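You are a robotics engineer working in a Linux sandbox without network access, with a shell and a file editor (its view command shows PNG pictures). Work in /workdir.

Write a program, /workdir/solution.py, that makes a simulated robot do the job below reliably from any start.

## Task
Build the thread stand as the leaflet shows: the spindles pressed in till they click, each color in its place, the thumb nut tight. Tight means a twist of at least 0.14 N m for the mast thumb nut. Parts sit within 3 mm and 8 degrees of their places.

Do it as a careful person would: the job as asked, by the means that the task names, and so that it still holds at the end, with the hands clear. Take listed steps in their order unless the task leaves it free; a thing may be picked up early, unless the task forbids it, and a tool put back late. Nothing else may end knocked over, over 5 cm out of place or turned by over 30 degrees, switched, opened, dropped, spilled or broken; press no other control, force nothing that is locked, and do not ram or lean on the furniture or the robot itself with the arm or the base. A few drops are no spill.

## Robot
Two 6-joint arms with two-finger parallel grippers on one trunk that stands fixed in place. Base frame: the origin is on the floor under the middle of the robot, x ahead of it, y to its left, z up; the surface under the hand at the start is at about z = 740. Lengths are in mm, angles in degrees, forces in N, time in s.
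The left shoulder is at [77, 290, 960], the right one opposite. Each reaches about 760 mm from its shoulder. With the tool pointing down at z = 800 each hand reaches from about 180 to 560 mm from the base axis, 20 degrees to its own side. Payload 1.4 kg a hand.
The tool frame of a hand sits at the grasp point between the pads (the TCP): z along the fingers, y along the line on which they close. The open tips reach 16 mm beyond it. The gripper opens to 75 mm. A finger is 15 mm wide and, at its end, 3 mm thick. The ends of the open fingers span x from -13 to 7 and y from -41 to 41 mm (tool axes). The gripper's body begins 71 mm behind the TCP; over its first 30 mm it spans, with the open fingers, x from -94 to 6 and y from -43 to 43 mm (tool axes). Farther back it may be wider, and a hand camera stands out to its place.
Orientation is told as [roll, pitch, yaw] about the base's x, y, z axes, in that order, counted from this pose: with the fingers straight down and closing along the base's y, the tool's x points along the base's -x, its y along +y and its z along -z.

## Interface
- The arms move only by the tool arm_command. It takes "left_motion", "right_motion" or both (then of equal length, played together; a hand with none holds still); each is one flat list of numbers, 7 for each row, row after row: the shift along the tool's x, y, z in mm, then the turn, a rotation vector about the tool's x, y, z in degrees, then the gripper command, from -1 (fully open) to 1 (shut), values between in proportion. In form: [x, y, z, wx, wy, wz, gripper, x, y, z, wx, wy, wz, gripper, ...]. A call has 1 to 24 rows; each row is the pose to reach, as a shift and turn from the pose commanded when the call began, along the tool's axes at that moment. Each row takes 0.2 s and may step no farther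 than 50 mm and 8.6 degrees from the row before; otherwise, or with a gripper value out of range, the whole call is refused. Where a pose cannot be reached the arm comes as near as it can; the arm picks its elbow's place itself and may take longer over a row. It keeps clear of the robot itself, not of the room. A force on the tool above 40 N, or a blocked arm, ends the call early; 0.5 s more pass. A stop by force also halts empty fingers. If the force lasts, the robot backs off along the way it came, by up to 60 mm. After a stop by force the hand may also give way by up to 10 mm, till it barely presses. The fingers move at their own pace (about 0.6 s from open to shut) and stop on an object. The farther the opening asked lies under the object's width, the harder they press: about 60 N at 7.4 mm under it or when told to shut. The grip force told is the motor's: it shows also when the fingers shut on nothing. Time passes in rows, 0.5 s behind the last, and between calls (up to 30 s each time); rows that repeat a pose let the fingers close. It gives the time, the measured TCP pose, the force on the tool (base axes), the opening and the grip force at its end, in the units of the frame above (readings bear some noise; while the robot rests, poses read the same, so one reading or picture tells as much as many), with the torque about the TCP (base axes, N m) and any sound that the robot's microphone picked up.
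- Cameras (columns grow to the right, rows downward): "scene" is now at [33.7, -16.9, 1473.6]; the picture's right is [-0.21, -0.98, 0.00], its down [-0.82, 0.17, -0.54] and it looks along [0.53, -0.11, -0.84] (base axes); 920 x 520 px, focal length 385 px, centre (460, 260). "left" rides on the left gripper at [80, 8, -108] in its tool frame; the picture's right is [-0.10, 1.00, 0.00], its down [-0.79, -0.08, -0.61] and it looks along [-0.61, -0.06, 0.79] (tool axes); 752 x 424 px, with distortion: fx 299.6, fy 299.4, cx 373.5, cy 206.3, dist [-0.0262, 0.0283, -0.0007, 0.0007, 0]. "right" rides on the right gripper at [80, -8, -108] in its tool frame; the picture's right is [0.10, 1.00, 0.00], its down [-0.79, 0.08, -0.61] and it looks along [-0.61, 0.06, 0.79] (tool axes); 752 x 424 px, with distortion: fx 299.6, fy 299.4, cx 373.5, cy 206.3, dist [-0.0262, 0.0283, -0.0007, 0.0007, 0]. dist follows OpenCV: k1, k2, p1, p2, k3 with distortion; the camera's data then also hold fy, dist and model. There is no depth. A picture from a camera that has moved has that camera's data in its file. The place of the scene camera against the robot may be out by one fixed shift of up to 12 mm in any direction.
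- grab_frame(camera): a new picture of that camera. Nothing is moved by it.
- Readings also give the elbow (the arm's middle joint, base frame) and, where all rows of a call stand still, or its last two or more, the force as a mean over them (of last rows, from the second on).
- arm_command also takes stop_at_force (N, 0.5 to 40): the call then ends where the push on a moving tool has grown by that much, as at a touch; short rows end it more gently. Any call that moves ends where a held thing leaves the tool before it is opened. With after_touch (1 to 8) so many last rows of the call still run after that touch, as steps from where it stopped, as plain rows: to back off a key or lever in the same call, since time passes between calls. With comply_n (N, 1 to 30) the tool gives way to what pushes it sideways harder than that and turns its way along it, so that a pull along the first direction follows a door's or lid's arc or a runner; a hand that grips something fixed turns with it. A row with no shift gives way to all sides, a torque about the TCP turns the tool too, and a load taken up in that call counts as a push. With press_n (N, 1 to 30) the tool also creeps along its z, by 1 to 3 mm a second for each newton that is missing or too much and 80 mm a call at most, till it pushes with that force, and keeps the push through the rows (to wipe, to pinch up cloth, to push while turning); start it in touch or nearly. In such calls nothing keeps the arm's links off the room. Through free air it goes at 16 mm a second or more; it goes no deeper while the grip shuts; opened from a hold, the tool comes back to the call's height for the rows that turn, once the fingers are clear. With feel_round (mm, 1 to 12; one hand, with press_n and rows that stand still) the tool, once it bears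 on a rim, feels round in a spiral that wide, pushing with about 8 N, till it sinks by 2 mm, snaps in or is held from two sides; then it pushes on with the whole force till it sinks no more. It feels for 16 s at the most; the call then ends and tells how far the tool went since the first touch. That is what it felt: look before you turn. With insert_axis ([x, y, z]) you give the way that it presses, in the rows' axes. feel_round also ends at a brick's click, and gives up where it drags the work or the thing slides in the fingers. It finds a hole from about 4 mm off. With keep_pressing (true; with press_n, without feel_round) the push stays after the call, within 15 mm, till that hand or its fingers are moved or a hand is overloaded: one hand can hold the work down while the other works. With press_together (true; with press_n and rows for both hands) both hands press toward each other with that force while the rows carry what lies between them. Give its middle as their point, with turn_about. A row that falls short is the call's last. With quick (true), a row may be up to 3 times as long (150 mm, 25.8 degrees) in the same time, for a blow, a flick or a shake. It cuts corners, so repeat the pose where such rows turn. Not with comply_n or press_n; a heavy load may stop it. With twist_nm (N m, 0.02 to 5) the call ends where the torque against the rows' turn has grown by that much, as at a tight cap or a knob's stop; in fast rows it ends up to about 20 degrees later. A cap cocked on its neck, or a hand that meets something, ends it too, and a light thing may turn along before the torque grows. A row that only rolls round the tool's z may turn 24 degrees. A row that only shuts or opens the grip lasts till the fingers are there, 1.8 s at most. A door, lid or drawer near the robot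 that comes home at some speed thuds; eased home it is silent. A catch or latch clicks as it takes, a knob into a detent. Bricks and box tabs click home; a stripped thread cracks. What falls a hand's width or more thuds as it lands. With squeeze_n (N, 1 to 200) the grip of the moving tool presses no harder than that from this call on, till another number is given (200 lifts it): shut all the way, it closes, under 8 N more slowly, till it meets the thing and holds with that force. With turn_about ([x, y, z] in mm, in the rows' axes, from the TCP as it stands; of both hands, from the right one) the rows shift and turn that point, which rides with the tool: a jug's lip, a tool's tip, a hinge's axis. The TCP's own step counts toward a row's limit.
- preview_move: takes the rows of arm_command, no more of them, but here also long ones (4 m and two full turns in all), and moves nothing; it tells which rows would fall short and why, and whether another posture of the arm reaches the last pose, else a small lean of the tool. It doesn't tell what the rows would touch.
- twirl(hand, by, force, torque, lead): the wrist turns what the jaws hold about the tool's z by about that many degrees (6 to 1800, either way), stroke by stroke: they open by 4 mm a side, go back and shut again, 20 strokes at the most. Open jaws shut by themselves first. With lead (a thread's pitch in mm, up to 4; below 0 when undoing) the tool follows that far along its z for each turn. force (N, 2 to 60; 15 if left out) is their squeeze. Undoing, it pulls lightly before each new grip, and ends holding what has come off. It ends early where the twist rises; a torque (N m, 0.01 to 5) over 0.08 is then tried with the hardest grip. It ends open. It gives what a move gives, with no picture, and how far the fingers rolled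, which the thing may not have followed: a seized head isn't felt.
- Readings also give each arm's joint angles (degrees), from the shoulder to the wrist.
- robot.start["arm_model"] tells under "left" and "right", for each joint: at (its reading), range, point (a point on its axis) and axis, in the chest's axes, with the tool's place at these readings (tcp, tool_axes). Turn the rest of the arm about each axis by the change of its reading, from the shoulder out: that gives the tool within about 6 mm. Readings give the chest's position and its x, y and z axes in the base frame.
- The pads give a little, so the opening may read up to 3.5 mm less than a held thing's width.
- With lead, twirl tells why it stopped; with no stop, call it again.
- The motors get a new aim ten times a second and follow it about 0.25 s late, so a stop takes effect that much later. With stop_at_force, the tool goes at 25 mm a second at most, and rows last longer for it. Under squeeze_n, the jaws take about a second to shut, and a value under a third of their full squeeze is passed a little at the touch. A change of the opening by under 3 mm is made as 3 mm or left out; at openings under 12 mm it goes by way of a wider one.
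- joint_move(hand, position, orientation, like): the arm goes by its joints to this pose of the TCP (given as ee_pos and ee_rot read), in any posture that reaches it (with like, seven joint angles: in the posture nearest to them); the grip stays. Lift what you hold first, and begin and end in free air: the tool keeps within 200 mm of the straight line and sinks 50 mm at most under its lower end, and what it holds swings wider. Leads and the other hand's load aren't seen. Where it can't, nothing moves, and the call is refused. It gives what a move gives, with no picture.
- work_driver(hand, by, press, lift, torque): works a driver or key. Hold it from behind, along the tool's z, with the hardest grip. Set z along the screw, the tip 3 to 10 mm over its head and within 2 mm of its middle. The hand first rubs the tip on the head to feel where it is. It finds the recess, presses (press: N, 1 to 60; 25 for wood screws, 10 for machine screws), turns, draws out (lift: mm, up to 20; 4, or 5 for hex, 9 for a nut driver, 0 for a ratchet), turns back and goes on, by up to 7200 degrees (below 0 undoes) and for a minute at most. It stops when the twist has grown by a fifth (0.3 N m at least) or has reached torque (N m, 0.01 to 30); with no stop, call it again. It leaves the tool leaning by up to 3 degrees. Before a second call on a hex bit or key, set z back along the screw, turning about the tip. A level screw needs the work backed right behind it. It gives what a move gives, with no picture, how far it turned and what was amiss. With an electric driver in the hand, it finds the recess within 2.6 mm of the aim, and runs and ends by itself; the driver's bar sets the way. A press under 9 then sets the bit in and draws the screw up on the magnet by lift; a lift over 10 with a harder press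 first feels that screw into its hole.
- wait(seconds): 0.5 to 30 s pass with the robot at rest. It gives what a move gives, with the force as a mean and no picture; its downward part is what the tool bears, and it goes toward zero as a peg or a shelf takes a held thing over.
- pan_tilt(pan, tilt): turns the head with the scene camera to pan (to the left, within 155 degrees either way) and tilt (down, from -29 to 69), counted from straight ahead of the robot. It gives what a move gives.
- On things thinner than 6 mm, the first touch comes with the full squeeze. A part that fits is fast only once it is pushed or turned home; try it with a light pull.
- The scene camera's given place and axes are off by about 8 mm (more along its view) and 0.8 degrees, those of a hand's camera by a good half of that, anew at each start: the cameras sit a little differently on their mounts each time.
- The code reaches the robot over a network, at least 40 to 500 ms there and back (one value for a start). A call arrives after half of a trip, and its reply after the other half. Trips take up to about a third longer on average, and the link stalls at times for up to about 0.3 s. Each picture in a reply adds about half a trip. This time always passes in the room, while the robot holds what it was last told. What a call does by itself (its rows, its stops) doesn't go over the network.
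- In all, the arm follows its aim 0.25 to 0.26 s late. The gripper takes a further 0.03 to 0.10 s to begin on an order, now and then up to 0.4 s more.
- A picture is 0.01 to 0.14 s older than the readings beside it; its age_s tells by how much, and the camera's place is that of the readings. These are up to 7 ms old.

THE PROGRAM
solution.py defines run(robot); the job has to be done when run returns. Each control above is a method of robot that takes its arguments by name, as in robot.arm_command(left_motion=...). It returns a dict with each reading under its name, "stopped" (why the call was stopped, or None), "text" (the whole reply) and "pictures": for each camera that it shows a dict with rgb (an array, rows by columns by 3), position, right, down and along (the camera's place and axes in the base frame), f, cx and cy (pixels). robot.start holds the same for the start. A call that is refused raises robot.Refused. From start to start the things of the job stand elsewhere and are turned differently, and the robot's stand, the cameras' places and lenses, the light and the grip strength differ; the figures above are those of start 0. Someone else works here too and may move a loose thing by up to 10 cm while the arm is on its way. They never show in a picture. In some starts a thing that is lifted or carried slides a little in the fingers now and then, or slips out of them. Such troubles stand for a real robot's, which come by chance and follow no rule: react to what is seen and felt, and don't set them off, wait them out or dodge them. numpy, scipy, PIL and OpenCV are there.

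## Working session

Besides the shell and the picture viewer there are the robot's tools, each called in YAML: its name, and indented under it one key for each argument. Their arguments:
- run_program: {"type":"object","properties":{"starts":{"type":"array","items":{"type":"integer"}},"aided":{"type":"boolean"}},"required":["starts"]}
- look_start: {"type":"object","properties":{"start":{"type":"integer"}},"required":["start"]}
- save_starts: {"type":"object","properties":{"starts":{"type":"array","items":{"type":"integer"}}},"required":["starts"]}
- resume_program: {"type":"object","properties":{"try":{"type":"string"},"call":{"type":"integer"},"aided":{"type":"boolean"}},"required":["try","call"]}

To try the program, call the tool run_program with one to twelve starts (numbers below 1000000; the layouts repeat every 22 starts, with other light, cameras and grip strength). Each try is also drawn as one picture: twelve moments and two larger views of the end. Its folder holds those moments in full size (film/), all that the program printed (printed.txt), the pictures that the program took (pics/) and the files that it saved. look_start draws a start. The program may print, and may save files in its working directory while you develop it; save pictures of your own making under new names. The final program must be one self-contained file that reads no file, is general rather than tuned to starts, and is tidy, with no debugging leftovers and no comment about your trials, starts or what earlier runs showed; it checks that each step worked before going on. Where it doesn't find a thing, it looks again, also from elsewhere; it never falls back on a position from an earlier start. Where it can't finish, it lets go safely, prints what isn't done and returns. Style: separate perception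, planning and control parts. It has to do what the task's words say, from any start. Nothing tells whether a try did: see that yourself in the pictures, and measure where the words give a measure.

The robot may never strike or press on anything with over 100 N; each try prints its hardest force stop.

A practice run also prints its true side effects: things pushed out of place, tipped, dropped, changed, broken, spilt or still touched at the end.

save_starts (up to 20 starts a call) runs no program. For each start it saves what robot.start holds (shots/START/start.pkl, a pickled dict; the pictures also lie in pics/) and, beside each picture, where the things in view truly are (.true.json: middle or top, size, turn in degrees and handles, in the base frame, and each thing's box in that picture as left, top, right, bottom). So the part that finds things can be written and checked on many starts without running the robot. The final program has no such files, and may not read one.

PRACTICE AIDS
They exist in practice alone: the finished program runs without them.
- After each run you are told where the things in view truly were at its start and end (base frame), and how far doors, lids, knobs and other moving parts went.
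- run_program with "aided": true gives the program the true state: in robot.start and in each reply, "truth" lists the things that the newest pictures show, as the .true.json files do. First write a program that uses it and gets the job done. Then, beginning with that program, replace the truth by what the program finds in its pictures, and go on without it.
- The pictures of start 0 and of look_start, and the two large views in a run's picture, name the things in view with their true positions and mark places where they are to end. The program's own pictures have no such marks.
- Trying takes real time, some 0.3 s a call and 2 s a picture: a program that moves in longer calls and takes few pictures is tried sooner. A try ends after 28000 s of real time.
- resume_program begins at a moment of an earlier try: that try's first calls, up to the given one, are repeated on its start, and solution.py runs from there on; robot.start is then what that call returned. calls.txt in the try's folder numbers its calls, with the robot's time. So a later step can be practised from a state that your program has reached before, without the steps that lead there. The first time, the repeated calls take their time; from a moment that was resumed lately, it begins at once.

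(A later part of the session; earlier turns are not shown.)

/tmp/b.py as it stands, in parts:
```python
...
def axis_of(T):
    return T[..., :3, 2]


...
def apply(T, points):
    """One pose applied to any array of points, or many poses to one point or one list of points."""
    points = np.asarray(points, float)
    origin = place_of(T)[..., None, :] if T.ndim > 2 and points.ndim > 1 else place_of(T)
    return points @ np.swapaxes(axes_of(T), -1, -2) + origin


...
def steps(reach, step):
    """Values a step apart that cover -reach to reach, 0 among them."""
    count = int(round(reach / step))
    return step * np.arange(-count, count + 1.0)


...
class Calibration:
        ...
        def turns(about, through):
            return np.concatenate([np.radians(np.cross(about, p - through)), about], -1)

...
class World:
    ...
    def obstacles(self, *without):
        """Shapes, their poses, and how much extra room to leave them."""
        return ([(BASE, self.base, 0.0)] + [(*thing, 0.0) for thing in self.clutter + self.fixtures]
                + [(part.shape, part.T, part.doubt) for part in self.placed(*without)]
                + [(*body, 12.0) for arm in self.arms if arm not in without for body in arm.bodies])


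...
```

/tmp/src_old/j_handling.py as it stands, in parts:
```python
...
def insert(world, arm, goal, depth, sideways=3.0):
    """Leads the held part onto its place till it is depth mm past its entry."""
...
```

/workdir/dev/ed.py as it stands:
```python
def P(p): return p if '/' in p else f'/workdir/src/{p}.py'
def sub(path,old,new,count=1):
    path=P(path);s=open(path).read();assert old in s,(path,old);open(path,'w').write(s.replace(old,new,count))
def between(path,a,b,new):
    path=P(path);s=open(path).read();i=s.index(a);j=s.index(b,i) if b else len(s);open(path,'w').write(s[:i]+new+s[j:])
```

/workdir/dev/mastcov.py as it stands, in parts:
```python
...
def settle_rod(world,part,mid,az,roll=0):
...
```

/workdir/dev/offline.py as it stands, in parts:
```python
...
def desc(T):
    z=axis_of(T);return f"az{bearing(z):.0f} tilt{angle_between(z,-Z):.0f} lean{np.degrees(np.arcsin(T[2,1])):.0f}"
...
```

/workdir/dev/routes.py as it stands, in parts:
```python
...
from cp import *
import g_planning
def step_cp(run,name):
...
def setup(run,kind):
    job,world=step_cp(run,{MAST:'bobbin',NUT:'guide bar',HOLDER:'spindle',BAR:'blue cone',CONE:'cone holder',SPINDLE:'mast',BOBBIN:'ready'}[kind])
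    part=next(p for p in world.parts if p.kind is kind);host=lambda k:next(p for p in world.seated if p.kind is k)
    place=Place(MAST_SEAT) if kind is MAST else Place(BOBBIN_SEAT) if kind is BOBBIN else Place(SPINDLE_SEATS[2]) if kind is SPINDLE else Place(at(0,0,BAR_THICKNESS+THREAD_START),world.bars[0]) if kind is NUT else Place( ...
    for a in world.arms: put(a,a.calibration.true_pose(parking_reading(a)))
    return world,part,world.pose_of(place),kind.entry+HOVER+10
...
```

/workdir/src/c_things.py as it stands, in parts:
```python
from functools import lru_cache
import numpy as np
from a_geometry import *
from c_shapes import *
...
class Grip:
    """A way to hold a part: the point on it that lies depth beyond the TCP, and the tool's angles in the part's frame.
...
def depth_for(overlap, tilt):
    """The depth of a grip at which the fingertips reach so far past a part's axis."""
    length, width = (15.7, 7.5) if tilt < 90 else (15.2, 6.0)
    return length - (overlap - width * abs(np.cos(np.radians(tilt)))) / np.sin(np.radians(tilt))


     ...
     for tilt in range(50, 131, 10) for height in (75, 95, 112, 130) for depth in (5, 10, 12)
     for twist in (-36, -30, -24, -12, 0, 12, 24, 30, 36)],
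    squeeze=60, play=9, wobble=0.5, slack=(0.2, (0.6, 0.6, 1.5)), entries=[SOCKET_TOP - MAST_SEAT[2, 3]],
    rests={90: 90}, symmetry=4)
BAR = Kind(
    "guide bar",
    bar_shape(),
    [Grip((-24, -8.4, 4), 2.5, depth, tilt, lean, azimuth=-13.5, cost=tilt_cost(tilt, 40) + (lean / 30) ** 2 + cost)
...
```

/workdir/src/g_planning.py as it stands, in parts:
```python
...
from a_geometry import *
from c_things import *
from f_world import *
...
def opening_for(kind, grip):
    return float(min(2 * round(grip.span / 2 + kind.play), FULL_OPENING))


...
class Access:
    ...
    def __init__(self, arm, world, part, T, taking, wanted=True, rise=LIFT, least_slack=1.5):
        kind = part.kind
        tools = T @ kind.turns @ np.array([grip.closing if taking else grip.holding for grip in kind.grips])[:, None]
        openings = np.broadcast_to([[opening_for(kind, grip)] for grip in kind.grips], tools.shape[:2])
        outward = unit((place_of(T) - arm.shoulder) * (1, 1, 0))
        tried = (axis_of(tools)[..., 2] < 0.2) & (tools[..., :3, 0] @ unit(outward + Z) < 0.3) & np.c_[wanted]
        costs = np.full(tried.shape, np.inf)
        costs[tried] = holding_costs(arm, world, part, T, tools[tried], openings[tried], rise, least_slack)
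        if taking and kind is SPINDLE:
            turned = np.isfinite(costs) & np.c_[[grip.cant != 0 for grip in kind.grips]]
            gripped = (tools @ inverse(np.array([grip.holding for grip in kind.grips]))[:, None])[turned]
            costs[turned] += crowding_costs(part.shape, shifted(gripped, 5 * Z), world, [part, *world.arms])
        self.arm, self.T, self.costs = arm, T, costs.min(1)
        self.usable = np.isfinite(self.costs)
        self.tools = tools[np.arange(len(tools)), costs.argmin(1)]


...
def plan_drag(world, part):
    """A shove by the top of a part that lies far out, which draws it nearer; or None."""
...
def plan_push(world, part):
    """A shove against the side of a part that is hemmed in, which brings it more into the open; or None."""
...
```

```bash
cd /workdir && export OMP_NUM_THREADS=1 OPENBLAS_NUM_THREADS=1 && cp -r src dev/src_044 && python3 - <<'EOF'
import sys;sys.path.insert(0,'dev')
from ed import *
sub('c_things',"""     for twist in (-36, -30, -24, -12, 0, 12, 24, 30, 36)],
""","""     for twist in (-36, -30, -24, -12, 0, 12, 24, 30, 36)]
    + [Grip(height * Z, 12, depth_for(4, tilt), tilt, cant=cant, twist=twist, span=12 + abs(cant) / 2, makeshift=True,
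            cost=4 + (cant / 20) ** 2 + (twist / 15) ** 2 + abs(height - 95) / 20 + ((tilt - 90) / 40) ** 2)
       for tilt in (20, 28, 36, 44, 55, 70, 90, 110, 125, 136, 144, 152, 160) for height in range(14, 180, 27)
       for cant, twist in [*product(steps(60, 15), [0]), *product(steps(20, 20), (-24, 24))]],
""")
sub('c_things',"from functools import lru_cache\n","from functools import lru_cache\nfrom itertools import product\n")
sub('g_planning',"if taking and kind is SPINDLE:","if taking and kind in (SPINDLE, MAST):")
EOF
time python3 dev/mastcov.py 25 16
```

```text
041_start80 [236.  17.  -5.] az 280 slope 0 reach 700 cost inf cant 0 twist -36 h 78 0.5s
041_start80 [ 79. 101.  18.] az 176 slope -6 reach 585 cost inf cant 0 twist -36 h 78 0.4s
041_start81 [ 65. 126.   6.] az 131 slope 0 reach 584 cost inf cant 0 twist -36 h 78 0.5s
041_start83 [-17.  58.  24.] az 170 slope 0 reach 443 cost 19.7 cant -60 twist 0 h 91 0.5s
041_start86 [114. 163.   6.] az 181 slope 0 reach 550 cost 18.5 cant -60 twist 0 h 176 0.4s
041_start86 [ 95. 202.   6.] az 141 slope 0 reach 517 cost 16.4 cant 45 twist 0 h 145 0.5s
041_start87 [ 55. 189.   6.] az 133 slope 0 reach 529 cost inf cant 0 twist -36 h 78 0.5s
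041_start87 [112. 178.   6.] az 212 slope 0 reach 587 cost inf cant 0 twist -36 h 78 0.4s
041_start87 [ -5. 106.  24.] az 160 slope 0 reach 512 cost 16.2 cant 45 twist 0 h 168 0.5s
041_start87 [ 59. 210.   6.] az 141 slope 0 reach 526 cost inf cant 0 twist -36 h 78 0.4s
041_start87 [ 65. -91.   6.] az 254 slope 0 reach 532 cost inf cant 0 twist -36 h 78 0.5s
041_start94 [ 55. 237.   6.] az 144 slope 0 reach 507 cost 16.7 cant 60 twist 0 h 118 0.5s
041_start94 [189. 234.   6.] az 102 slope 0 reach 638 cost inf cant 0 twist -36 h 78 0.5s
041_start94 [ 60. 122.   6.] az 104 slope 0 reach 551 cost inf cant 0 twist -36 h 78 0.5s
041_start94 [ 41. 188.   6.] az 110 slope 0 reach 508 cost 20.1 cant 60 twist 0 h 6 0.5s
138 no grip 9
real	1m46.580s
user	1m44.031s
sys	0m1.833s
```

```bash
cd /workdir && export OMP_NUM_THREADS=1 OPENBLAS_NUM_THREADS=1 && cat > dev/mastwhy.py <<'EOF'
import sys,time
sys.path[:0]=['/workdir/dev','/workdir/src']
from mastcov import *
import cv2
CASES=[(80,236,17,280),(80,79,101,176),(81,65,126,131),(87,55,189,133),(87,112,178,212),(87,59,210,141),(87,65,-91,254),(94,189,234,102),(94,60,122,104)]
def plan_view(world,part,extra=()):
    im=np.full((380,520,3),255,np.uint8);P=lambda p:np.c_[260-p[:,1]*.62,190-p[:,0]*.62].astype(np.int32)
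    for s,T,c in [(BOARD,np.eye(4),(200,200,200)),(BEARERS,np.eye(4),(90,90,90))]+[(s,T,(200,100,0)) for s,T,_ in world.obstacles(part,*world.arms)]+[(part.shape,part.T,(0,0,255)),*extra]:
        for k in s.corners: cv2.polylines(im,[cv2.convexHull(P(apply(T,k)))],True,c,1)
    return im
def case(r,x,y,az):
    world,part,goal,rise=setup(f'041_start{r}',MAST);b=settle_rod(world,part,np.array([x,y.__float__()]),az);part.T=b[1];part.doubt=2;part.level=b[2]==0
    return world,part,goal,rise
if __name__=='__main__':
  ims=[]
  for c in CASES:
    world,part,goal,rise=case(*c);t=time.time();p=plan_push(world,part);d=plan_drag(world,part)
    print(c,'push',p and (p.way.round(),round(p.cost,1)),'drag',d and (d.way.round(),round(d.cost,1)),'%.1f'%(time.time()-t))
    ims.append(plan_view(world,part))
  cv2.imwrite('v/m.png',np.vstack([np.hstack(ims[i:i+3]) for i in (0,3,6)]))
EOF
python3 dev/mastwhy.py
```

```text
(80, 236, 17, 280) push (array([-31., -26.,   0.]), np.float64(3.7)) drag (array([-25., -55.,  -0.]), np.float64(2.1)) 1.9
(80, 79, 101, 176) push (array([ 73., -70.,   0.]), np.float64(0.3)) drag (array([ -2., -60.,  -0.]), np.float64(0.2)) 1.4
(81, 65, 126, 131) push (array([-1., 66.,  0.]), np.float64(1.6)) drag (array([-9., 59.,  0.]), np.float64(2.2)) 1.0
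(87, 55, 189, 133) push None drag (array([-30.,  52.,   0.]), np.float64(4.1)) 0.2
(87, 112, 178, 212) push (array([-36.,  19.,   0.]), np.float64(0.4)) drag (array([-60.,  -1.,   0.]), np.float64(1.6)) 0.8
(87, 59, 210, 141) push (array([53., 20.,  0.]), np.float64(0.4)) drag (array([-40.,  45.,   0.]), np.float64(3.5)) 0.7
(87, 65, -91, 254) push (array([-25., -88.,  -0.]), np.float64(0.4)) drag (array([-16., -58.,  -0.]), np.float64(1.4)) 0.8
(94, 189, 234, 102) push (array([-30., 143.,   0.]), np.float64(2.4)) drag (array([-5., 30.,  0.]), np.float64(0.0)) 0.9
(94, 60, 122, 104) push (array([-24.,  98.,   0.]), np.float64(1.7)) drag (array([-5., 60.,  0.]), np.float64(4.4)) 1.5
```

View /workdir/v/m.png

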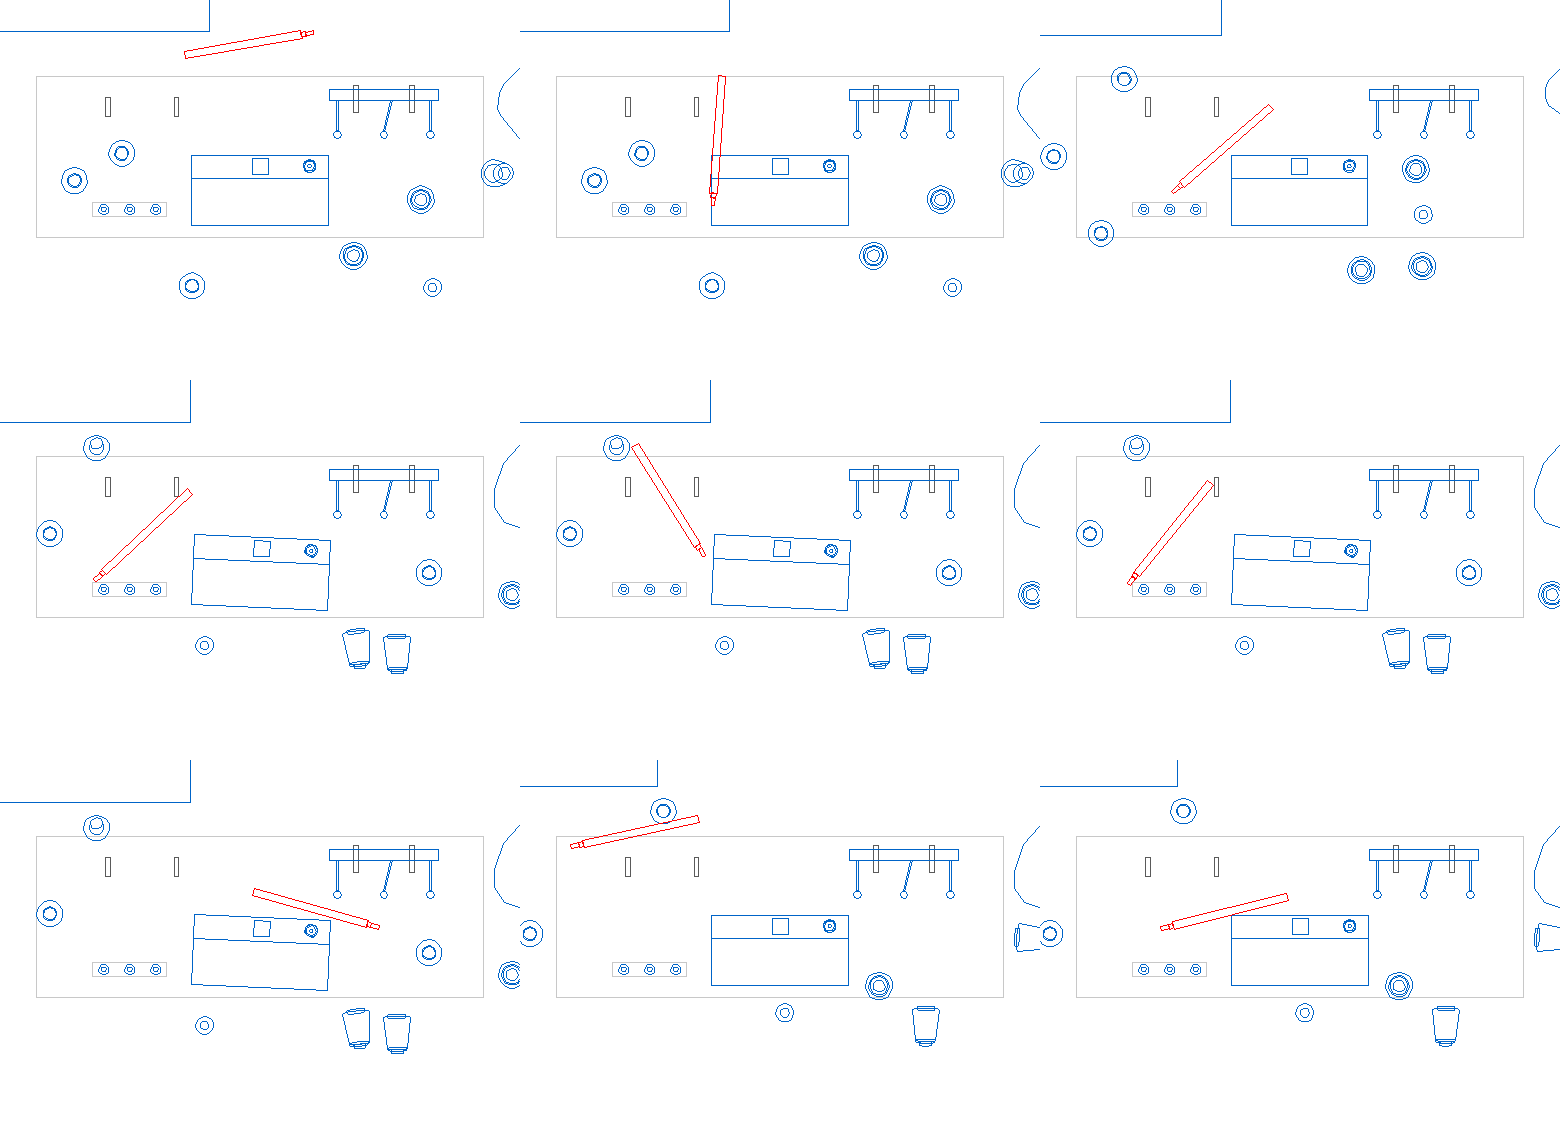

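```bash
cd /workdir && export OMP_NUM_THREADS=1 OPENBLAS_NUM_THREADS=1 && python3 - <<'EOF'
import sys
sys.path[:0]=['/workdir/dev','/workdir/src']
from mastwhy import *
for ci,sel in ((1,[(176,125,0),(176,136,0),(176,144,0)]),(4,[(176,136,0),(176,136,30),(176,136,-30),(176,144,-45),(176,144,45)])):
  world,part,goal,rise=case(*CASES[ci]);arm=world.arms[0];print(arm.shoulder,part.T.round(2))
  for h,tilt,cant in sel:
    g=Grip(h*Z,12,depth_for(4,tilt),tilt,cant=cant,span=12+abs(cant)/2);tools=part.T@MAST.turns@g.closing;tool=tools[axis_of(tools)[:,2].argmin()]
    print(h,tilt,cant,tracing.desc(tool));why(arm,world,part,part.T,tool,opening_for(MAST,g),30)
EOF
```

```text
[-437.67  425.43  169.  ] [[ -0.1   -0.07  -0.99 184.16]
 [  0.01  -1.     0.07  93.65]
 [ -0.99   0.     0.1    6.92]
 [  0.     0.     0.     1.  ]]
176 125 0 az176 tilt41 lean0
at [  30.   87. -142.  120.   71. -157.] slack -143.8 self 9.0 fore -12 [('base', 1.5)]
back [  29.   83. -162.  124.   72. -158.] slack -163.5 self 9.0 fore -83 []
up [  30.   84. -144.  122.   71. -158.] slack -146.0 self 9.0 fore -17 []
back20 [  30.   85. -149.  121.   72. -158.] slack -151.3 self 9.0 fore -38 []
176 136 0 az176 tilt52 lean0
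at [  29.   90. -178.  128.   69. -162.] slack -180.2 self 8.6 fore -70 [('base', 1.4)]
back [  28.   86. -200.  132.   69. -163.] slack -201.7 self 9.0 fore -57 []
up [  29.   87. -179.  131.   69. -162.] slack -180.9 self 9.0 fore -68 []
back20 [  28.   88. -186.  130.   69. -162.] slack -188.4 self 9.0 fore -73 []
176 144 0 az176 tilt60 lean0
at [  28.   92. -202.  135.   67. -166.] slack -204.1 self -8.2 fore -74 [('board', 1.2), ('base', 1.3)]
back [  27.   88. -225.  138.   68. -166.] slack -226.9 self 9.0 fore -47 []
up [  28.   89. -202.  137.   67. -166.] slack -203.7 self 9.0 fore -71 []
back20 [  28.   90. -211.  136.   67. -166.] slack -212.9 self 6.1 fore -52 []
[-441.06  373.76  169.  ] [[ -0.     0.53  -0.85 201.89]
 [ -0.    -0.85  -0.53 234.17]
 [ -1.     0.     0.     6.  ]
 [  0.     0.     0.     1.  ]]
176 136 0 az-148 tilt46 lean0
at [  18.   89. -124.  113.   60. -142.] slack -126.1 self 8.6 fore 33 [('board', 0.8)]
back [  16.   85. -140.  117.   61. -143.] slack -142.0 self 9.0 fore -4 []
up [  18.   86. -125.  115.   60. -142.] slack -127.2 self 9.0 fore 25 []
back20 [  17.   87. -130.  115.   60. -143.] slack -132.1 self 9.0 fore 18 []
176 136 30 az-178 tilt46 lean0
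at [  22.   89. -165.  122.   77. -164.] slack -166.9 self 4.2 fore -82 [('board', 0.8), ('base', 8.2)]
back [  21.   86. -185.  126.   77. -164.] slack -186.7 self 9.0 fore -70 []
up [  22.   87. -166.  124.   77. -164.] slack -167.6 self 9.0 fore -83 []
back20 [  21.   88. -172.  123.   77. -164.] slack -174.5 self 7.0 fore -80 []
176 136 -30 az-118 tilt46 lean-0
at [  15.   88.  -54.   94.   48. -111.] slack -56.0 self 4.2 fore 84 [('board', 0.8)]
back [  14.   83.  -64.  100.   49. -113.] slack -66.1 self 9.0 fore 98 []
up [  15.   85.  -56.   97.   48. -111.] slack -57.7 self 9.0 fore 91 []
back20 [  15.   86.  -58.   96.   48. -112.] slack -59.6 self 7.0 fore 86 []
176 144 -45 az-103 tilt54 lean-0
at [ 13.  89. -12.  81.  38. -94.] slack -14.0 self -1.2 fore 85 [('board', 0.1)]
back [ 10.  84. -20.  89.  39. -98.] slack -21.6 self 9.0 fore 94 []
up [ 13.  85. -13.  84.  38. -94.] slack -15.3 self 9.0 fore 87 []
back20 [ 12.  87. -14.  84.  38. -96.] slack -16.5 self 6.3 fore 87 []
176 144 45 az167 tilt54 lean0
at [  24.   92. -203.  130.   85. -174.] slack -204.7 self -1.2 fore -73 [('board', 0.7), ('base', 1.8)]
back [  23.   88. -225.  133.   86. -174.] slack -227.1 self 9.0 fore -46 []
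up [  24.   89. -202.  132.   85. -174.] slack -204.4 self 9.0 fore -70 []
back20 [  23.   90. -211.  131.   86. -174.] slack -213.3 self 6.3 fore -53 [('base', 7.1)]
```

```bash
cd /workdir && export OMP_NUM_THREADS=1 OPENBLAS_NUM_THREADS=1 && python3 - <<'EOF'
import sys
sys.path[:0]=['/workdir/dev','/workdir/src']
from mastwhy import *
for ci,a,sel in ((1,1,[(176,55,0),(176,44,0)]),(1,0,[(176,55,0),(176,44,0)]),(4,0,[(176,44,0),(176,44,30),(176,44,-30)])):
  world,part,goal,rise=case(*CASES[ci]);arm=world.arms[a]
  for h,tilt,cant in sel:
    g=Grip(h*Z,12,depth_for(4,tilt),tilt,cant=cant,span=12+abs(cant)/2);tools=part.T@MAST.turns@g.closing;tool=tools[axis_of(tools)[:,2].argmin()]
    print(ci,a,h,tilt,cant,tracing.desc(tool));why(arm,world,part,part.T,tool,opening_for(MAST,g),30)
EOF
```

```text
1 1 176 55 0 az-4 tilt29 lean0
at [  43.   45.   99.   11.  111. -133.] slack -14.8 self 9.0 fore 44 [('base', 4.7)]
back [  44.   37.   99.   19.  112. -132.] slack -13.6 self 9.0 fore 73 []
up [  43.   41.   98.   16.  111. -133.] slack -14.9 self 9.0 fore 55 []
back20 [  43.   41.   99.   14.  111. -132.] slack -14.4 self 9.0 fore 48 []
1 1 176 44 0 az-4 tilt40 lean0
at [  46.   45.  107.   -5.  120. -134.] slack -15.8 self 9.0 fore 58 [('base', 5.0)]
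back [  47.   36.  109.    2.  121. -132.] slack -14.0 self 9.0 fore 65 []
up [  46.   41.  107.   -0.  120. -134.] slack -15.9 self 9.0 fore 66 []
back20 [  46.   42.  108.   -2.  120. -133.] slack -15.1 self 9.0 fore 63 []
1 0 176 55 0 az-4 tilt29 lean0
at [  42.   49.   91.   18.  107. -142.] slack -24.2 self 9.0 fore 27 [('base', 4.7)]
back [  43.   42.   93.   24.  107. -141.] slack -23.3 self 9.0 fore 66 []
up [  42.   46.   90.   22.  107. -142.] slack -24.2 self 9.0 fore 47 []
back20 [  43.   46.   92.   20.  107. -142.] slack -23.9 self 9.0 fore 37 []
1 0 176 44 0 az-4 tilt40 lean0
at [  44.   49.  101.   -2.  114. -144.] slack -25.8 self 9.0 fore 49 [('base', 5.0)]
back [  46.   40.  105.    5.  115. -142.] slack -24.4 self 9.0 fore 64 []
up [  44.   45.  101.    3.  114. -144.] slack -25.8 self 9.0 fore 49 []
back20 [  45.   45.  103.    1.  114. -143.] slack -25.2 self 9.0 fore 55 []
4 0 176 44 0 az32 tilt46 lean0
at [  42.   65.   73.   26.  136. -116.] slack 2.4 self 9.0 fore 30 [('table', -0.8), ('board', -5.4), ('base', -14.3)]
back [  44.   58.   75.   33.  136. -113.] slack 5.3 self 9.0 fore 69 []
up [  42.   61.   74.   29.  136. -116.] slack 2.4 self 9.0 fore 52 [('base', 0.2)]
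back20 [  43.   62.   75.   28.  136. -114.] slack 3.6 self 9.0 fore 49 [('board', 6.8), ('base', -7.8)]
4 0 176 44 30 az2 tilt46 lean0
at [  36.   52.  107.  -18.  118. -154.] slack -36.3 self 2.0 fore 16 [('table', -0.8), ('board', -6.6), ('base', -10.0), ('spindle', -15.4)]
back [  37.   42.  112.  -13.  119. -153.] slack -34.8 self 9.0 fore 43 [('spindle', -6.9)]
up [  36.   47.  108.  -13.  118. -154.] slack -36.3 self 9.0 fore 25 [('base', 5.4), ('spindle', -15.2)]
back20 [  36.   48.  109.  -16.  118. -154.] slack -35.7 self 9.0 fore 33 [('board', 6.8), ('base', 2.5), ('spindle', -17.0)]
4 0 176 44 -30 az62 tilt46 lean-0
at [ 42.  93. -53.  87. 137. -74.] slack -55.5 self 2.0 fore 35 [('table', -0.8), ('board', -5.4), ('base', -14.1)]
back [ 44.  89. -60.  94. 136. -71.] slack -61.5 self 9.0 fore 29 [('base', -5.8)]
up [ 42.  90. -52.  91. 137. -73.] slack -54.4 self 9.0 fore 36 [('base', -7.2)]
back20 [ 43.  92. -55.  90. 137. -72.] slack -57.4 self 9.0 fore 33 [('board', 6.8), ('base', -11.8)]
```

```bash
cd /workdir && export OMP_NUM_THREADS=1 OPENBLAS_NUM_THREADS=1 && python3 - <<'EOF'
import sys;sys.path.insert(0,'dev')
from ed import *
between('c_things',"def depth_for(","def tilt_cost",'''def depth_for(overlap, tilt):
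    """The depth of a grip at which the fingertips reach so far past a part's axis."""
    sine, cosine = np.sin(np.radians(tilt)), np.cos(np.radians(tilt))
    length, width = (15.7, 7.5) if sine * cosine > 0 else (15.2, 6.0)
    return length - (overlap - width * abs(cosine)) / abs(sine)


def rod_grips(width, overlaps, balance, turns):
    """Makeshift grips on a rod that lies about, from above and from either end.

    overlaps maps heights on the rod to how far the fingertips reach past its axis; turns are pairs of cant and twist.
    """
    slants = (0, 20, -20, 35, -35, 46, -46, 54, -54, 62, -62, 70, -70)
    return [Grip(height * Z, width, depth_for(overlap, upright + slant), upright + slant, cant=cant, twist=twist,
                 span=width * (1 + abs(cant) / 24), makeshift=True,
                 cost=4 + (cant / 20) ** 2 + (twist / 15) ** 2 + abs(height - balance) / 18 + (slant / 40) ** 2)
            for upright in (90, -90) for slant in slants for height, overlap in overlaps.items() for cant, twist in turns]


''')
between('c_things',"    + [Grip(height * Z, 8, depth_for(overlap","    squeeze=60, play=8","""    + rod_grips(8, {16: 5.6, 30: 5, 55: 3.7}, 30, [*product(steps(60, 20), [0])]),
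""")
between('c_things',"    + [Grip(height * Z, 12, depth_for(4","    squeeze=60, play=9","""    + rod_grips(12, dict.fromkeys(range(14, 180, 27), 4), 95,
                [*product(steps(60, 15), [0]), *product(steps(20, 20), (-24, 24))]),
""")
EOF
time python3 dev/mastcov.py 25 14
```

```text
041_start80 [236.  17.  -5.] az 280 slope 0 reach 700 cost inf cant 0 twist -36 h 78 0.5s
138 no grip 1
real	2m9.928s
user	2m6.422s
sys	0m2.824s
```

```bash
cd /workdir && for d in runs/040_* runs/039_* runs/037_*; do echo "== $d $(tail -1 $d/printed.txt | cut -c1-100)"; grep -h "INJECT\|MISHAP" $d/log.txt | sed 's/  */ /g; s/@.*//' | grep -v "slipped out" | cut -c1-90 | head -9 | tr '\n' ';'; echo; done
```

```text
== runs/040_start10 FAILED Mishap("the mast isn't where it was")
#82 INJECT drop mast [ 63. 11. 171.];#163 MISHAP the mast isn't where it was ;#177 MISHAP no hand can get at the mast ;#226 MISHAP no hand can get at the mast ;#332 MISHAP the mast isn't where it was ;
== runs/040_start12 FAILED Mishap("the cone holder isn't where it was")
#65 INJECT drop bobbin [ 89. -60. 89.];#254 MISHAP the spindle doesn't sit in its place ;#375 INJECT drop cone holder [ 17. 118. 132.];#452 INJECT drop cone holder [-29. 251. 166.];#528 MISHAP no hand can get at the cone holder ;#621 MISHAP the cone holder doesn't show anywhere ;#763 MISHAP the fingers missed the cone holder ;#833 MISHAP the cone holder isn't where it was ;#847 MISHAP the cone holder isn't where it was ;
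== runs/040_start13 FAILED Mishap("the thumb nut doesn't show anywhere")
#68 INJECT drop mast [ 64. -10. 185.];#159 INJECT drop guide bar [ 78. -103. 275.];#234 INJECT drop thumb nut [-101. 25. 228.];#290 MISHAP the thumb nut doesn't show anywhere ;#355 MISHAP the thumb nut doesn't show anywhere ;#415 MISHAP the thumb nut doesn't show anywhere ;#475 MISHAP the thumb nut doesn't show anywhere ;
== runs/040_start17 FAILED Mishap("the spindle doesn't sit in its place")
#65 INJECT drop bobbin [ 67. -76. 82.];#89 MISHAP the bobbin isn't where it was ;#272 MISHAP the fingers missed the spindle ;#295 MISHAP the fingers missed the spindle ;#316 MISHAP the fingers missed the spindle ;#340 MISHAP the fingers missed the spindle ;#430 MISHAP the spindle doesn't sit in its place ;
== runs/040_start3 The left hand couldn't be cleared: the mast slipped out of the left hand.
#79 INJECT drop mast [ 95. -2. 190.];#81 INJECT failed to drop;#85 MISHAP the left hand isn't where it was sent ;#91 MISHAP the left hand isn't where it was sent ;#97 MISHAP the left hand isn't where it was sent ;#103 MISHAP the left hand isn't where it was sent ;#110 MISHAP the left hand isn't where it was sent ;
== runs/040_start8 FAILED Mishap("the thumb nut doesn't show anywhere")
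#64 INJECT drop mast [204. 108. 293.];#154 MISHAP no hand can get at the mast ;#351 INJECT drop guide bar [ 88. -95. 230.];#376 MISHAP the guide bar lies badly in the hand ;#377 MISHAP the guide bar lies badly in the hand ;#378 MISHAP the guide bar lies badly in the hand ;#466 INJECT drop thumb nut [ 174. -125. 348.];#527 MISHAP the thumb nut doesn't show anywhere ;#580 MISHAP the thumb nut doesn't show anywhere ;
== runs/039_start1 done
#132 INJECT drop spindle [-13. 101. 115.];#189 MISHAP the spindle doesn't sit in its place ;#310 MISHAP the fingers missed the spindle ;#388 MISHAP the spindle doesn't sit in its place ;#438 INJECT drop spindle [-21. 18. 101.];#440 INJECT failed to drop;#483 INJECT drop spindle [-44. -53. 127.];#564 MISHAP the spindle doesn't sit in its place ;
== runs/039_start15 done
#115 INJECT drop spindle [-10. 85. 92.];#141 MISHAP the spindle isn't where it was ;#214 MISHAP the spindle doesn't sit in its place ;#262 INJECT drop spindle [ 12. 145. 256.];#347 MISHAP the spindle doesn't sit in its place ;#397 INJECT drop spindle [-32. 1. 178.];#443 MISHAP the spindle doesn't sit in its place ;
== runs/039_start2 done
#122 INJECT drop spindle [-13. 85. 136.];#162 MISHAP the fingers missed the spindle ;#235 MISHAP the spindle doesn't sit in its place ;#282 INJECT drop spindle [ 11. 168. 204.];#313 MISHAP the spindle doesn't show in the hand ;#383 MISHAP the spindle doesn't sit in its place ;#428 INJECT drop spindle [-32. -66. 106.];#430 INJECT failed to drop;
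== runs/039_start7 FAILED Mishap("the blue cone doesn't show anywhere")
#92 MISHAP the blue cone doesn't show anywhere ;#123 MISHAP the blue cone doesn't show anywhere ;#156 MISHAP the blue cone doesn't show anywhere ;#185 MISHAP the blue cone doesn't show anywhere ;#224 MISHAP the blue cone doesn't show anywhere ;#260 MISHAP the blue cone doesn't show anywhere ;#294 MISHAP the blue cone doesn't show anywhere ;#330 MISHAP the blue cone doesn't show anywhere ;#369 MISHAP the blue cone doesn't show anywhere ;
== runs/037_start1 FAILED Mishap("the spindle doesn't show anywhere")
#73 INJECT drop spindle [ -7. 118. 136.];#167 MISHAP arm_command was refused: row 19 steps farther than a row can; nothing moved ;#254 INJECT drop spindle [ 10. 35. 113.];#300 MISHAP no hand can get at the spindle ;#466 MISHAP no hand can get at the spindle ;#574 MISHAP the spindle doesn't show anywhere ;#635 MISHAP no hand can get at the spindle ;#779 MISHAP the spindle doesn't show anywhere ;#918 MISHAP the spindle doesn't show anywhere ;
== runs/037_start15 done
#69 INJECT drop spindle [ 11. 100. 109.];#369 MISHAP no hand can get at the spindle ;#586 MISHAP the spindle isn't where it was ;#755 INJECT drop spindle [-31. 208. 127.];#861 MISHAP arm_command was refused: row 18 steps farther than a row can; nothing moved ;#866 MISHAP the spindle doesn't show in the hand ;#868 MISHAP the spindle doesn't show in the hand ;#954 INJECT drop spindle [-10. 138. 138.];#1079 INJECT drop bobbin [-150. 141. 79.];
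== runs/037_start2 done
#64 INJECT drop spindle [ 80. 103. 284.];#210 MISHAP no hand can get at the spindle ;#266 INJECT drop spindle [ 40. 199. 135.];#383 MISHAP the spindle doesn't show anywhere ;#471 MISHAP arm_command was refused: row 19 steps farther than a row can; nothing moved ;#508 INJECT drop spindle [ 23. -53. 130.];#533 MISHAP no hand can get at the spindle ;#639 MISHAP the fingers missed the spindle ;#877 INJECT drop bobbin [-123. -77. 54.];
== runs/037_start7 FAILED Mishap("the spindle doesn't show anywhere")
#83 INJECT drop spindle [116. 254. 242.];#98 MISHAP no hand can get at the spindle ;#244 MISHAP the spindle doesn't show anywhere ;#291 MISHAP no hand can get at the spindle ;#443 MISHAP the spindle doesn't show anywhere ;#583 MISHAP the spindle doesn't show anywhere ;#633 MISHAP no hand can get at the spindle ;#738 MISHAP the spindle doesn't show anywhere ;#858 MISHAP the spindle doesn't show anywhere ;
```

```bash
cd /workdir && sed -n 95,263p src/i_survey.py
```

```text
def patches(mask, count=12):
    """The rows and columns of the largest connected patches."""
    _, labels, stats, _ = cv2.connectedComponentsWithStats(np.uint8(mask))
    return [np.nonzero(labels == i) for i in 1 + np.argsort(-stats[1:, cv2.CC_STAT_AREA])[:count]]


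class Map:
    """A picture laid out flat on a level, as if seen from straight above."""

    STEP = 2.0

    def __init__(self, view, xs, ys, level=0.0):
        self.view = view
        mesh = np.meshgrid(np.arange(*xs, self.STEP), np.arange(*ys, self.STEP), level, indexing="ij")
        self.points = np.stack(mesh, -1)[:, :, 0]
        self.pixels = view.project(self.points).astype(np.float32)
        self.rgb = self.warp(cv2.GaussianBlur(view.rgb, (0, 0), 0.6))

    def warp(self, image):
        return cv2.remap(np.float32(image), self.pixels, None, cv2.INTER_LINEAR)

    def plates(self, has_colour, length, width):
        """The poses of patches of about this size, with y along their length."""
        for patch in patches(cv2.morphologyEx(np.uint8(has_colour(self.rgb)), cv2.MORPH_OPEN, disc(width / 70))):
            middle, sides, angle = cv2.minAreaRect(np.float32(self.points[patch][:, :2]))
            if 0.65 < max(sides) / length < 1.3 and 0.5 < min(sides) / width < 1.5:
                yield pose(turn_about(Z, (angle + 90 * (sides[0] > sides[1]) + 90) % 180 - 90), (*middle, 0))


class Survey(Map):
    """A map of what stands out from the bare table, board and base and, given an earlier picture, is new since."""

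    def __init__(self, view, world, earlier=None):
        super().__init__(view, *ZONE)
        self.world, self.ground = world, np.zeros_like(self.rgb)
        edge, seen = BOARD_PLAN.distance(self.points), self.warp(view.blocked == 0) > 0.99
        base = self.warp(view.silhouette(BASE, world.base, grow=1)) > 0
        for region, core in ((edge <= 0, (edge < -4) & ~base), (edge > 0, (edge > 14) & ~base), (base, base)):
            if (core & seen).sum() > 50:
                self.ground[region] = self._typical(core & seen)[region]
        lighter, recoloured = shade(self.rgb) - shade(self.ground), norm(tint(self.rgb) - tint(self.ground))
        contrast = np.hypot(np.where(base, 0, lighter) / 0.22, recoloured / 0.16)
        self.novelty = ramp(contrast, 0.3, 1.0)
        self.nearness = np.exp(-(edge.clip(0) / 220) ** 2)
        self.counts = seen & ((edge < -3) | (edge > 9) | (lighter > 0) | (contrast > 4))
        self.least_likeness = 0.4 if earlier else 0.0
        if earlier:
            unlikeness = np.hypot(lighter / 0.22, recoloured / 0.16)
            self.novelty = ramp(unlikeness, 0.3, 1.0) * self.warp(changes(view, earlier))
            self.counts = seen

    def _typical(self, mask):
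        """The usual colour round each place, by the places in the mask."""
        is_typical = norm(tint(self.rgb) - tint(np.median(self.rgb[mask], 0))) < 0.15
        weights = np.float32(mask & is_typical)[..., None] + 1e-6
        smooth = cv2.blur(self.rgb * weights, (41, 41)) / cv2.blur(weights, (41, 41))[..., None]
        return np.float32(cv2.medianBlur(np.uint8(np.where(weights > 0.5, self.rgb, smooth).clip(0, 255)), 37))

    def clutter(self):
        """Shapes round the large coloured things that lie beside the board."""
        coloured = (norm(tint(self.rgb)) > 0.55) & (BOARD_PLAN.distance(self.points) > 6)
        shapes = []
        for patch in patches(cv2.morphologyEx(np.uint8(coloured), cv2.MORPH_OPEN, disc(17))):
            points = self.view.on_level(self.pixels[patch], TABLE + 20)[:, :2]
            rim = cv2.approxPolyDP(cv2.convexHull(np.float32(points)), 3, True)[:, 0]
            rings = ((rim, 0), (rim, 20), (rim + 22 * unit(points.mean(0) - rim), 55))
            shapes.append(Shape().hull([(*point, TABLE + z) for ring, z in rings for point in ring]))
        return shapes

    def spots(self, part, count=8):
        """Rough poses at which the part seems to lie among the things that are known, the likeliest first."""
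        known = [(RACK, np.eye(4)), (BEARERS, np.eye(4)), *self.world.occluders(part), *self.world.clutter,
                 *self.world.fixtures]
        covered = self.warp(np.any([self.view.silhouette(*thing, grow=1) for thing in known], 0)) > 0
        weights = np.float32(self.counts & ~covered)
        alike = np.maximum(likeness(part, self.rgb, self.ground), self.least_likeness)
        evidence = np.float32(self.novelty * alike * weights)
        rests, scores = part.kind.usual_rests(), []
        for rest in rests:
            inner = self._footprint(part.shape, rest)
            outer = cv2.dilate(inner, disc(9)) - cv2.dilate(inner, disc(3))
            inside, outside = (cv2.filter2D(evidence, -1, kernel)
                               / (cv2.filter2D(weights, -1, kernel) + 0.25 * kernel.sum())
                               for kernel in (inner, outer))
            scores.append(inside - outside)
        best, which, spots = np.max(scores, 0) * self.nearness, np.argmax(scores, 0), []
        while len(spots) < count and best.max() > 0.08:
            cell = np.unravel_index(best.argmax(), best.shape)
            rest, level = rests[which[cell]], self.world.level_at(self.points[cell])
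            middle = self.view.on_level(self.pixels[cell], level + apply(rest, part.shape.middle)[2])
            sharpness, T = self._outlined(part, shifted(rest, (*middle[:2], level)), known)
            spots.append((best[cell] * sharpness, T))
            best[norm(self.points - self.points[cell]) < part.shape.radius / 2 + 18] = 0
        return best_of(spots, count)

    def _footprint(self, shape, T):
        reach = int(shape.radius / self.STEP) + 10
        kernel = np.zeros((2 * reach + 1,) * 2, np.float32)
        for corners in shape.corners:
            cells = np.int32(np.rint(apply(T, corners)[:, 1::-1] / self.STEP + reach))
            cv2.fillConvexPoly(kernel, cv2.convexHull(cells), 1)
        return kernel

    def _outlined(self, part, T, known):
        """How well the part's edges match the picture near T, and the pose at which they do so best."""
        freedom = Freedom(apply(T, part.shape.middle), scatter((10, 10, 0), 0))
        reach = (6 + part.shape.radius / 4) * self.view.scale(freedom.pivot)
        score, twists = search(self.view, [Body(part.shape, T, freedom)], {}, freedom, reach, known, 1.5)
        return score, displaced(T, [freedom], twists)


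def find_board(view):
    """The poses of the robot and of the head's camera in the world's frame, from a picture of that camera; or None."""
    bodies = [Body(BOARD, np.eye(4)), Body(MAST.shape, MAST_ON_BEARERS), Body(BAR.shape, BAR_ON_BEARERS),
              *(Body(SPINDLE.shape, seat) for seat in RACK_SEATS)]
    for plate in Map(view, (200, 900), (-650, 650), BOARD_HEIGHT).plates(is_wood, np.ptp(BOARD_Y), np.ptp(BOARD_X)):
        seen = view.at(inverse(plate @ at(-np.mean(BOARD_X), 0, BOARD_HEIGHT)) @ view.camera)
        seen.freedoms = [Freedom(np.zeros(3), scatter(10, (0.8, 0.8, 1.5)))]
        fit = anchor(seen, bodies, [])
        trace("note", "board", fit.support())
        if fit.support() > 0.4:
            camera = displaced(seen.camera, seen.freedoms, fit.twists)
            R = turn_about(Z, bearing((camera @ inverse(view.camera))[:3, 0]))
            return pose(R, (*(place_of(camera) - R @ view.eye)[:2], -BOARD_HEIGHT)), camera
    return None


def find_base(view, world):
    """The base's pose by a picture from a camera whose pose is known, however the base was moved; or None."""
    guesses = [world.base] + [shifted(plate, support_level(place_of(plate)) * Z) @ pose(turn_about(Z, angle))
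                              for plate in Map(view, *ZONE, 14.0).plates(is_green, 220, 113) for angle in (0, 180)
                              if norm(place_of(plate - world.base)) < 200]
    fits = []
    for guess in guesses:
        for angle in (0, -5, 5):
            freedom = Freedom(place_of(guess), scatter((12, 12, 0), (0, 0, 5)))
            bodies = [Body(BASE, guess, freedom)]
            bodies += [Body(part.shape, guess @ inverse(world.base) @ part.T, freedom) for part in world.seated]
            others = world.occluders(*world.seated)
            start = search(view, bodies, {freedom: np.r_[np.zeros(5), angle]}, freedom,
                           25 * view.scale(freedom.pivot), others)[1]
            fit = Fit([view], bodies, start, others, (3, 2, 1, 0.6), 2.0)
            fits.append((fit.support(), fit.support(), fit.pose(bodies[0])))
    support, T = best_of(fits, 1)[0]
    trace("note", "base", support, difference(T, np.eye(4)))
    return T if support > 0.5 else None


def read_leaflet(view):
    """The cones' colours from left to right in the leaflet's top view, and a shape round the leaflet; or None."""
    flat = Map(view, (BOARD_X[1], 600), ZONE[1], TABLE)
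    for patch in patches(cv2.morphologyEx(np.uint8(is_green(flat.rgb)), cv2.MORPH_CLOSE, disc(2)), 4):
        (near, right), (far, left) = np.percentile(flat.points[patch][:, :2], (1, 99), axis=0)
        if not (90 < left - right < 220 and far - near > 40):
            continue
        along, across = (flat.points[..., 0] - near) / (far - near), (left - flat.points[..., 1]) / (left - right)
        thirds = [tint(flat.rgb[(np.abs(along - 0.27) < 0.23) & (np.abs(across - middle) < 0.11)])
                  for middle in (0.17, 0.5, 0.83)]
        scores = [(sum(np.percentile(third @ unit(TINTS[colour]), 85) for third, colour in zip(thirds, order)), order)
                  for order in permutations(COLOURS)]
        (runner_up, _), (best, order) = sorted(scores)[-2:]
        trace("note", "leaflet", order, best, runner_up, near, left)
        if best > runner_up + 0.25:
            sheet = [(near + x, y, TABLE + z) for x, z in ((-29, 0), (60, 300), (140, 0))
                     for y in (right - 50, left + 270)]
            return order, Shape().hull(sheet)
    return None
```

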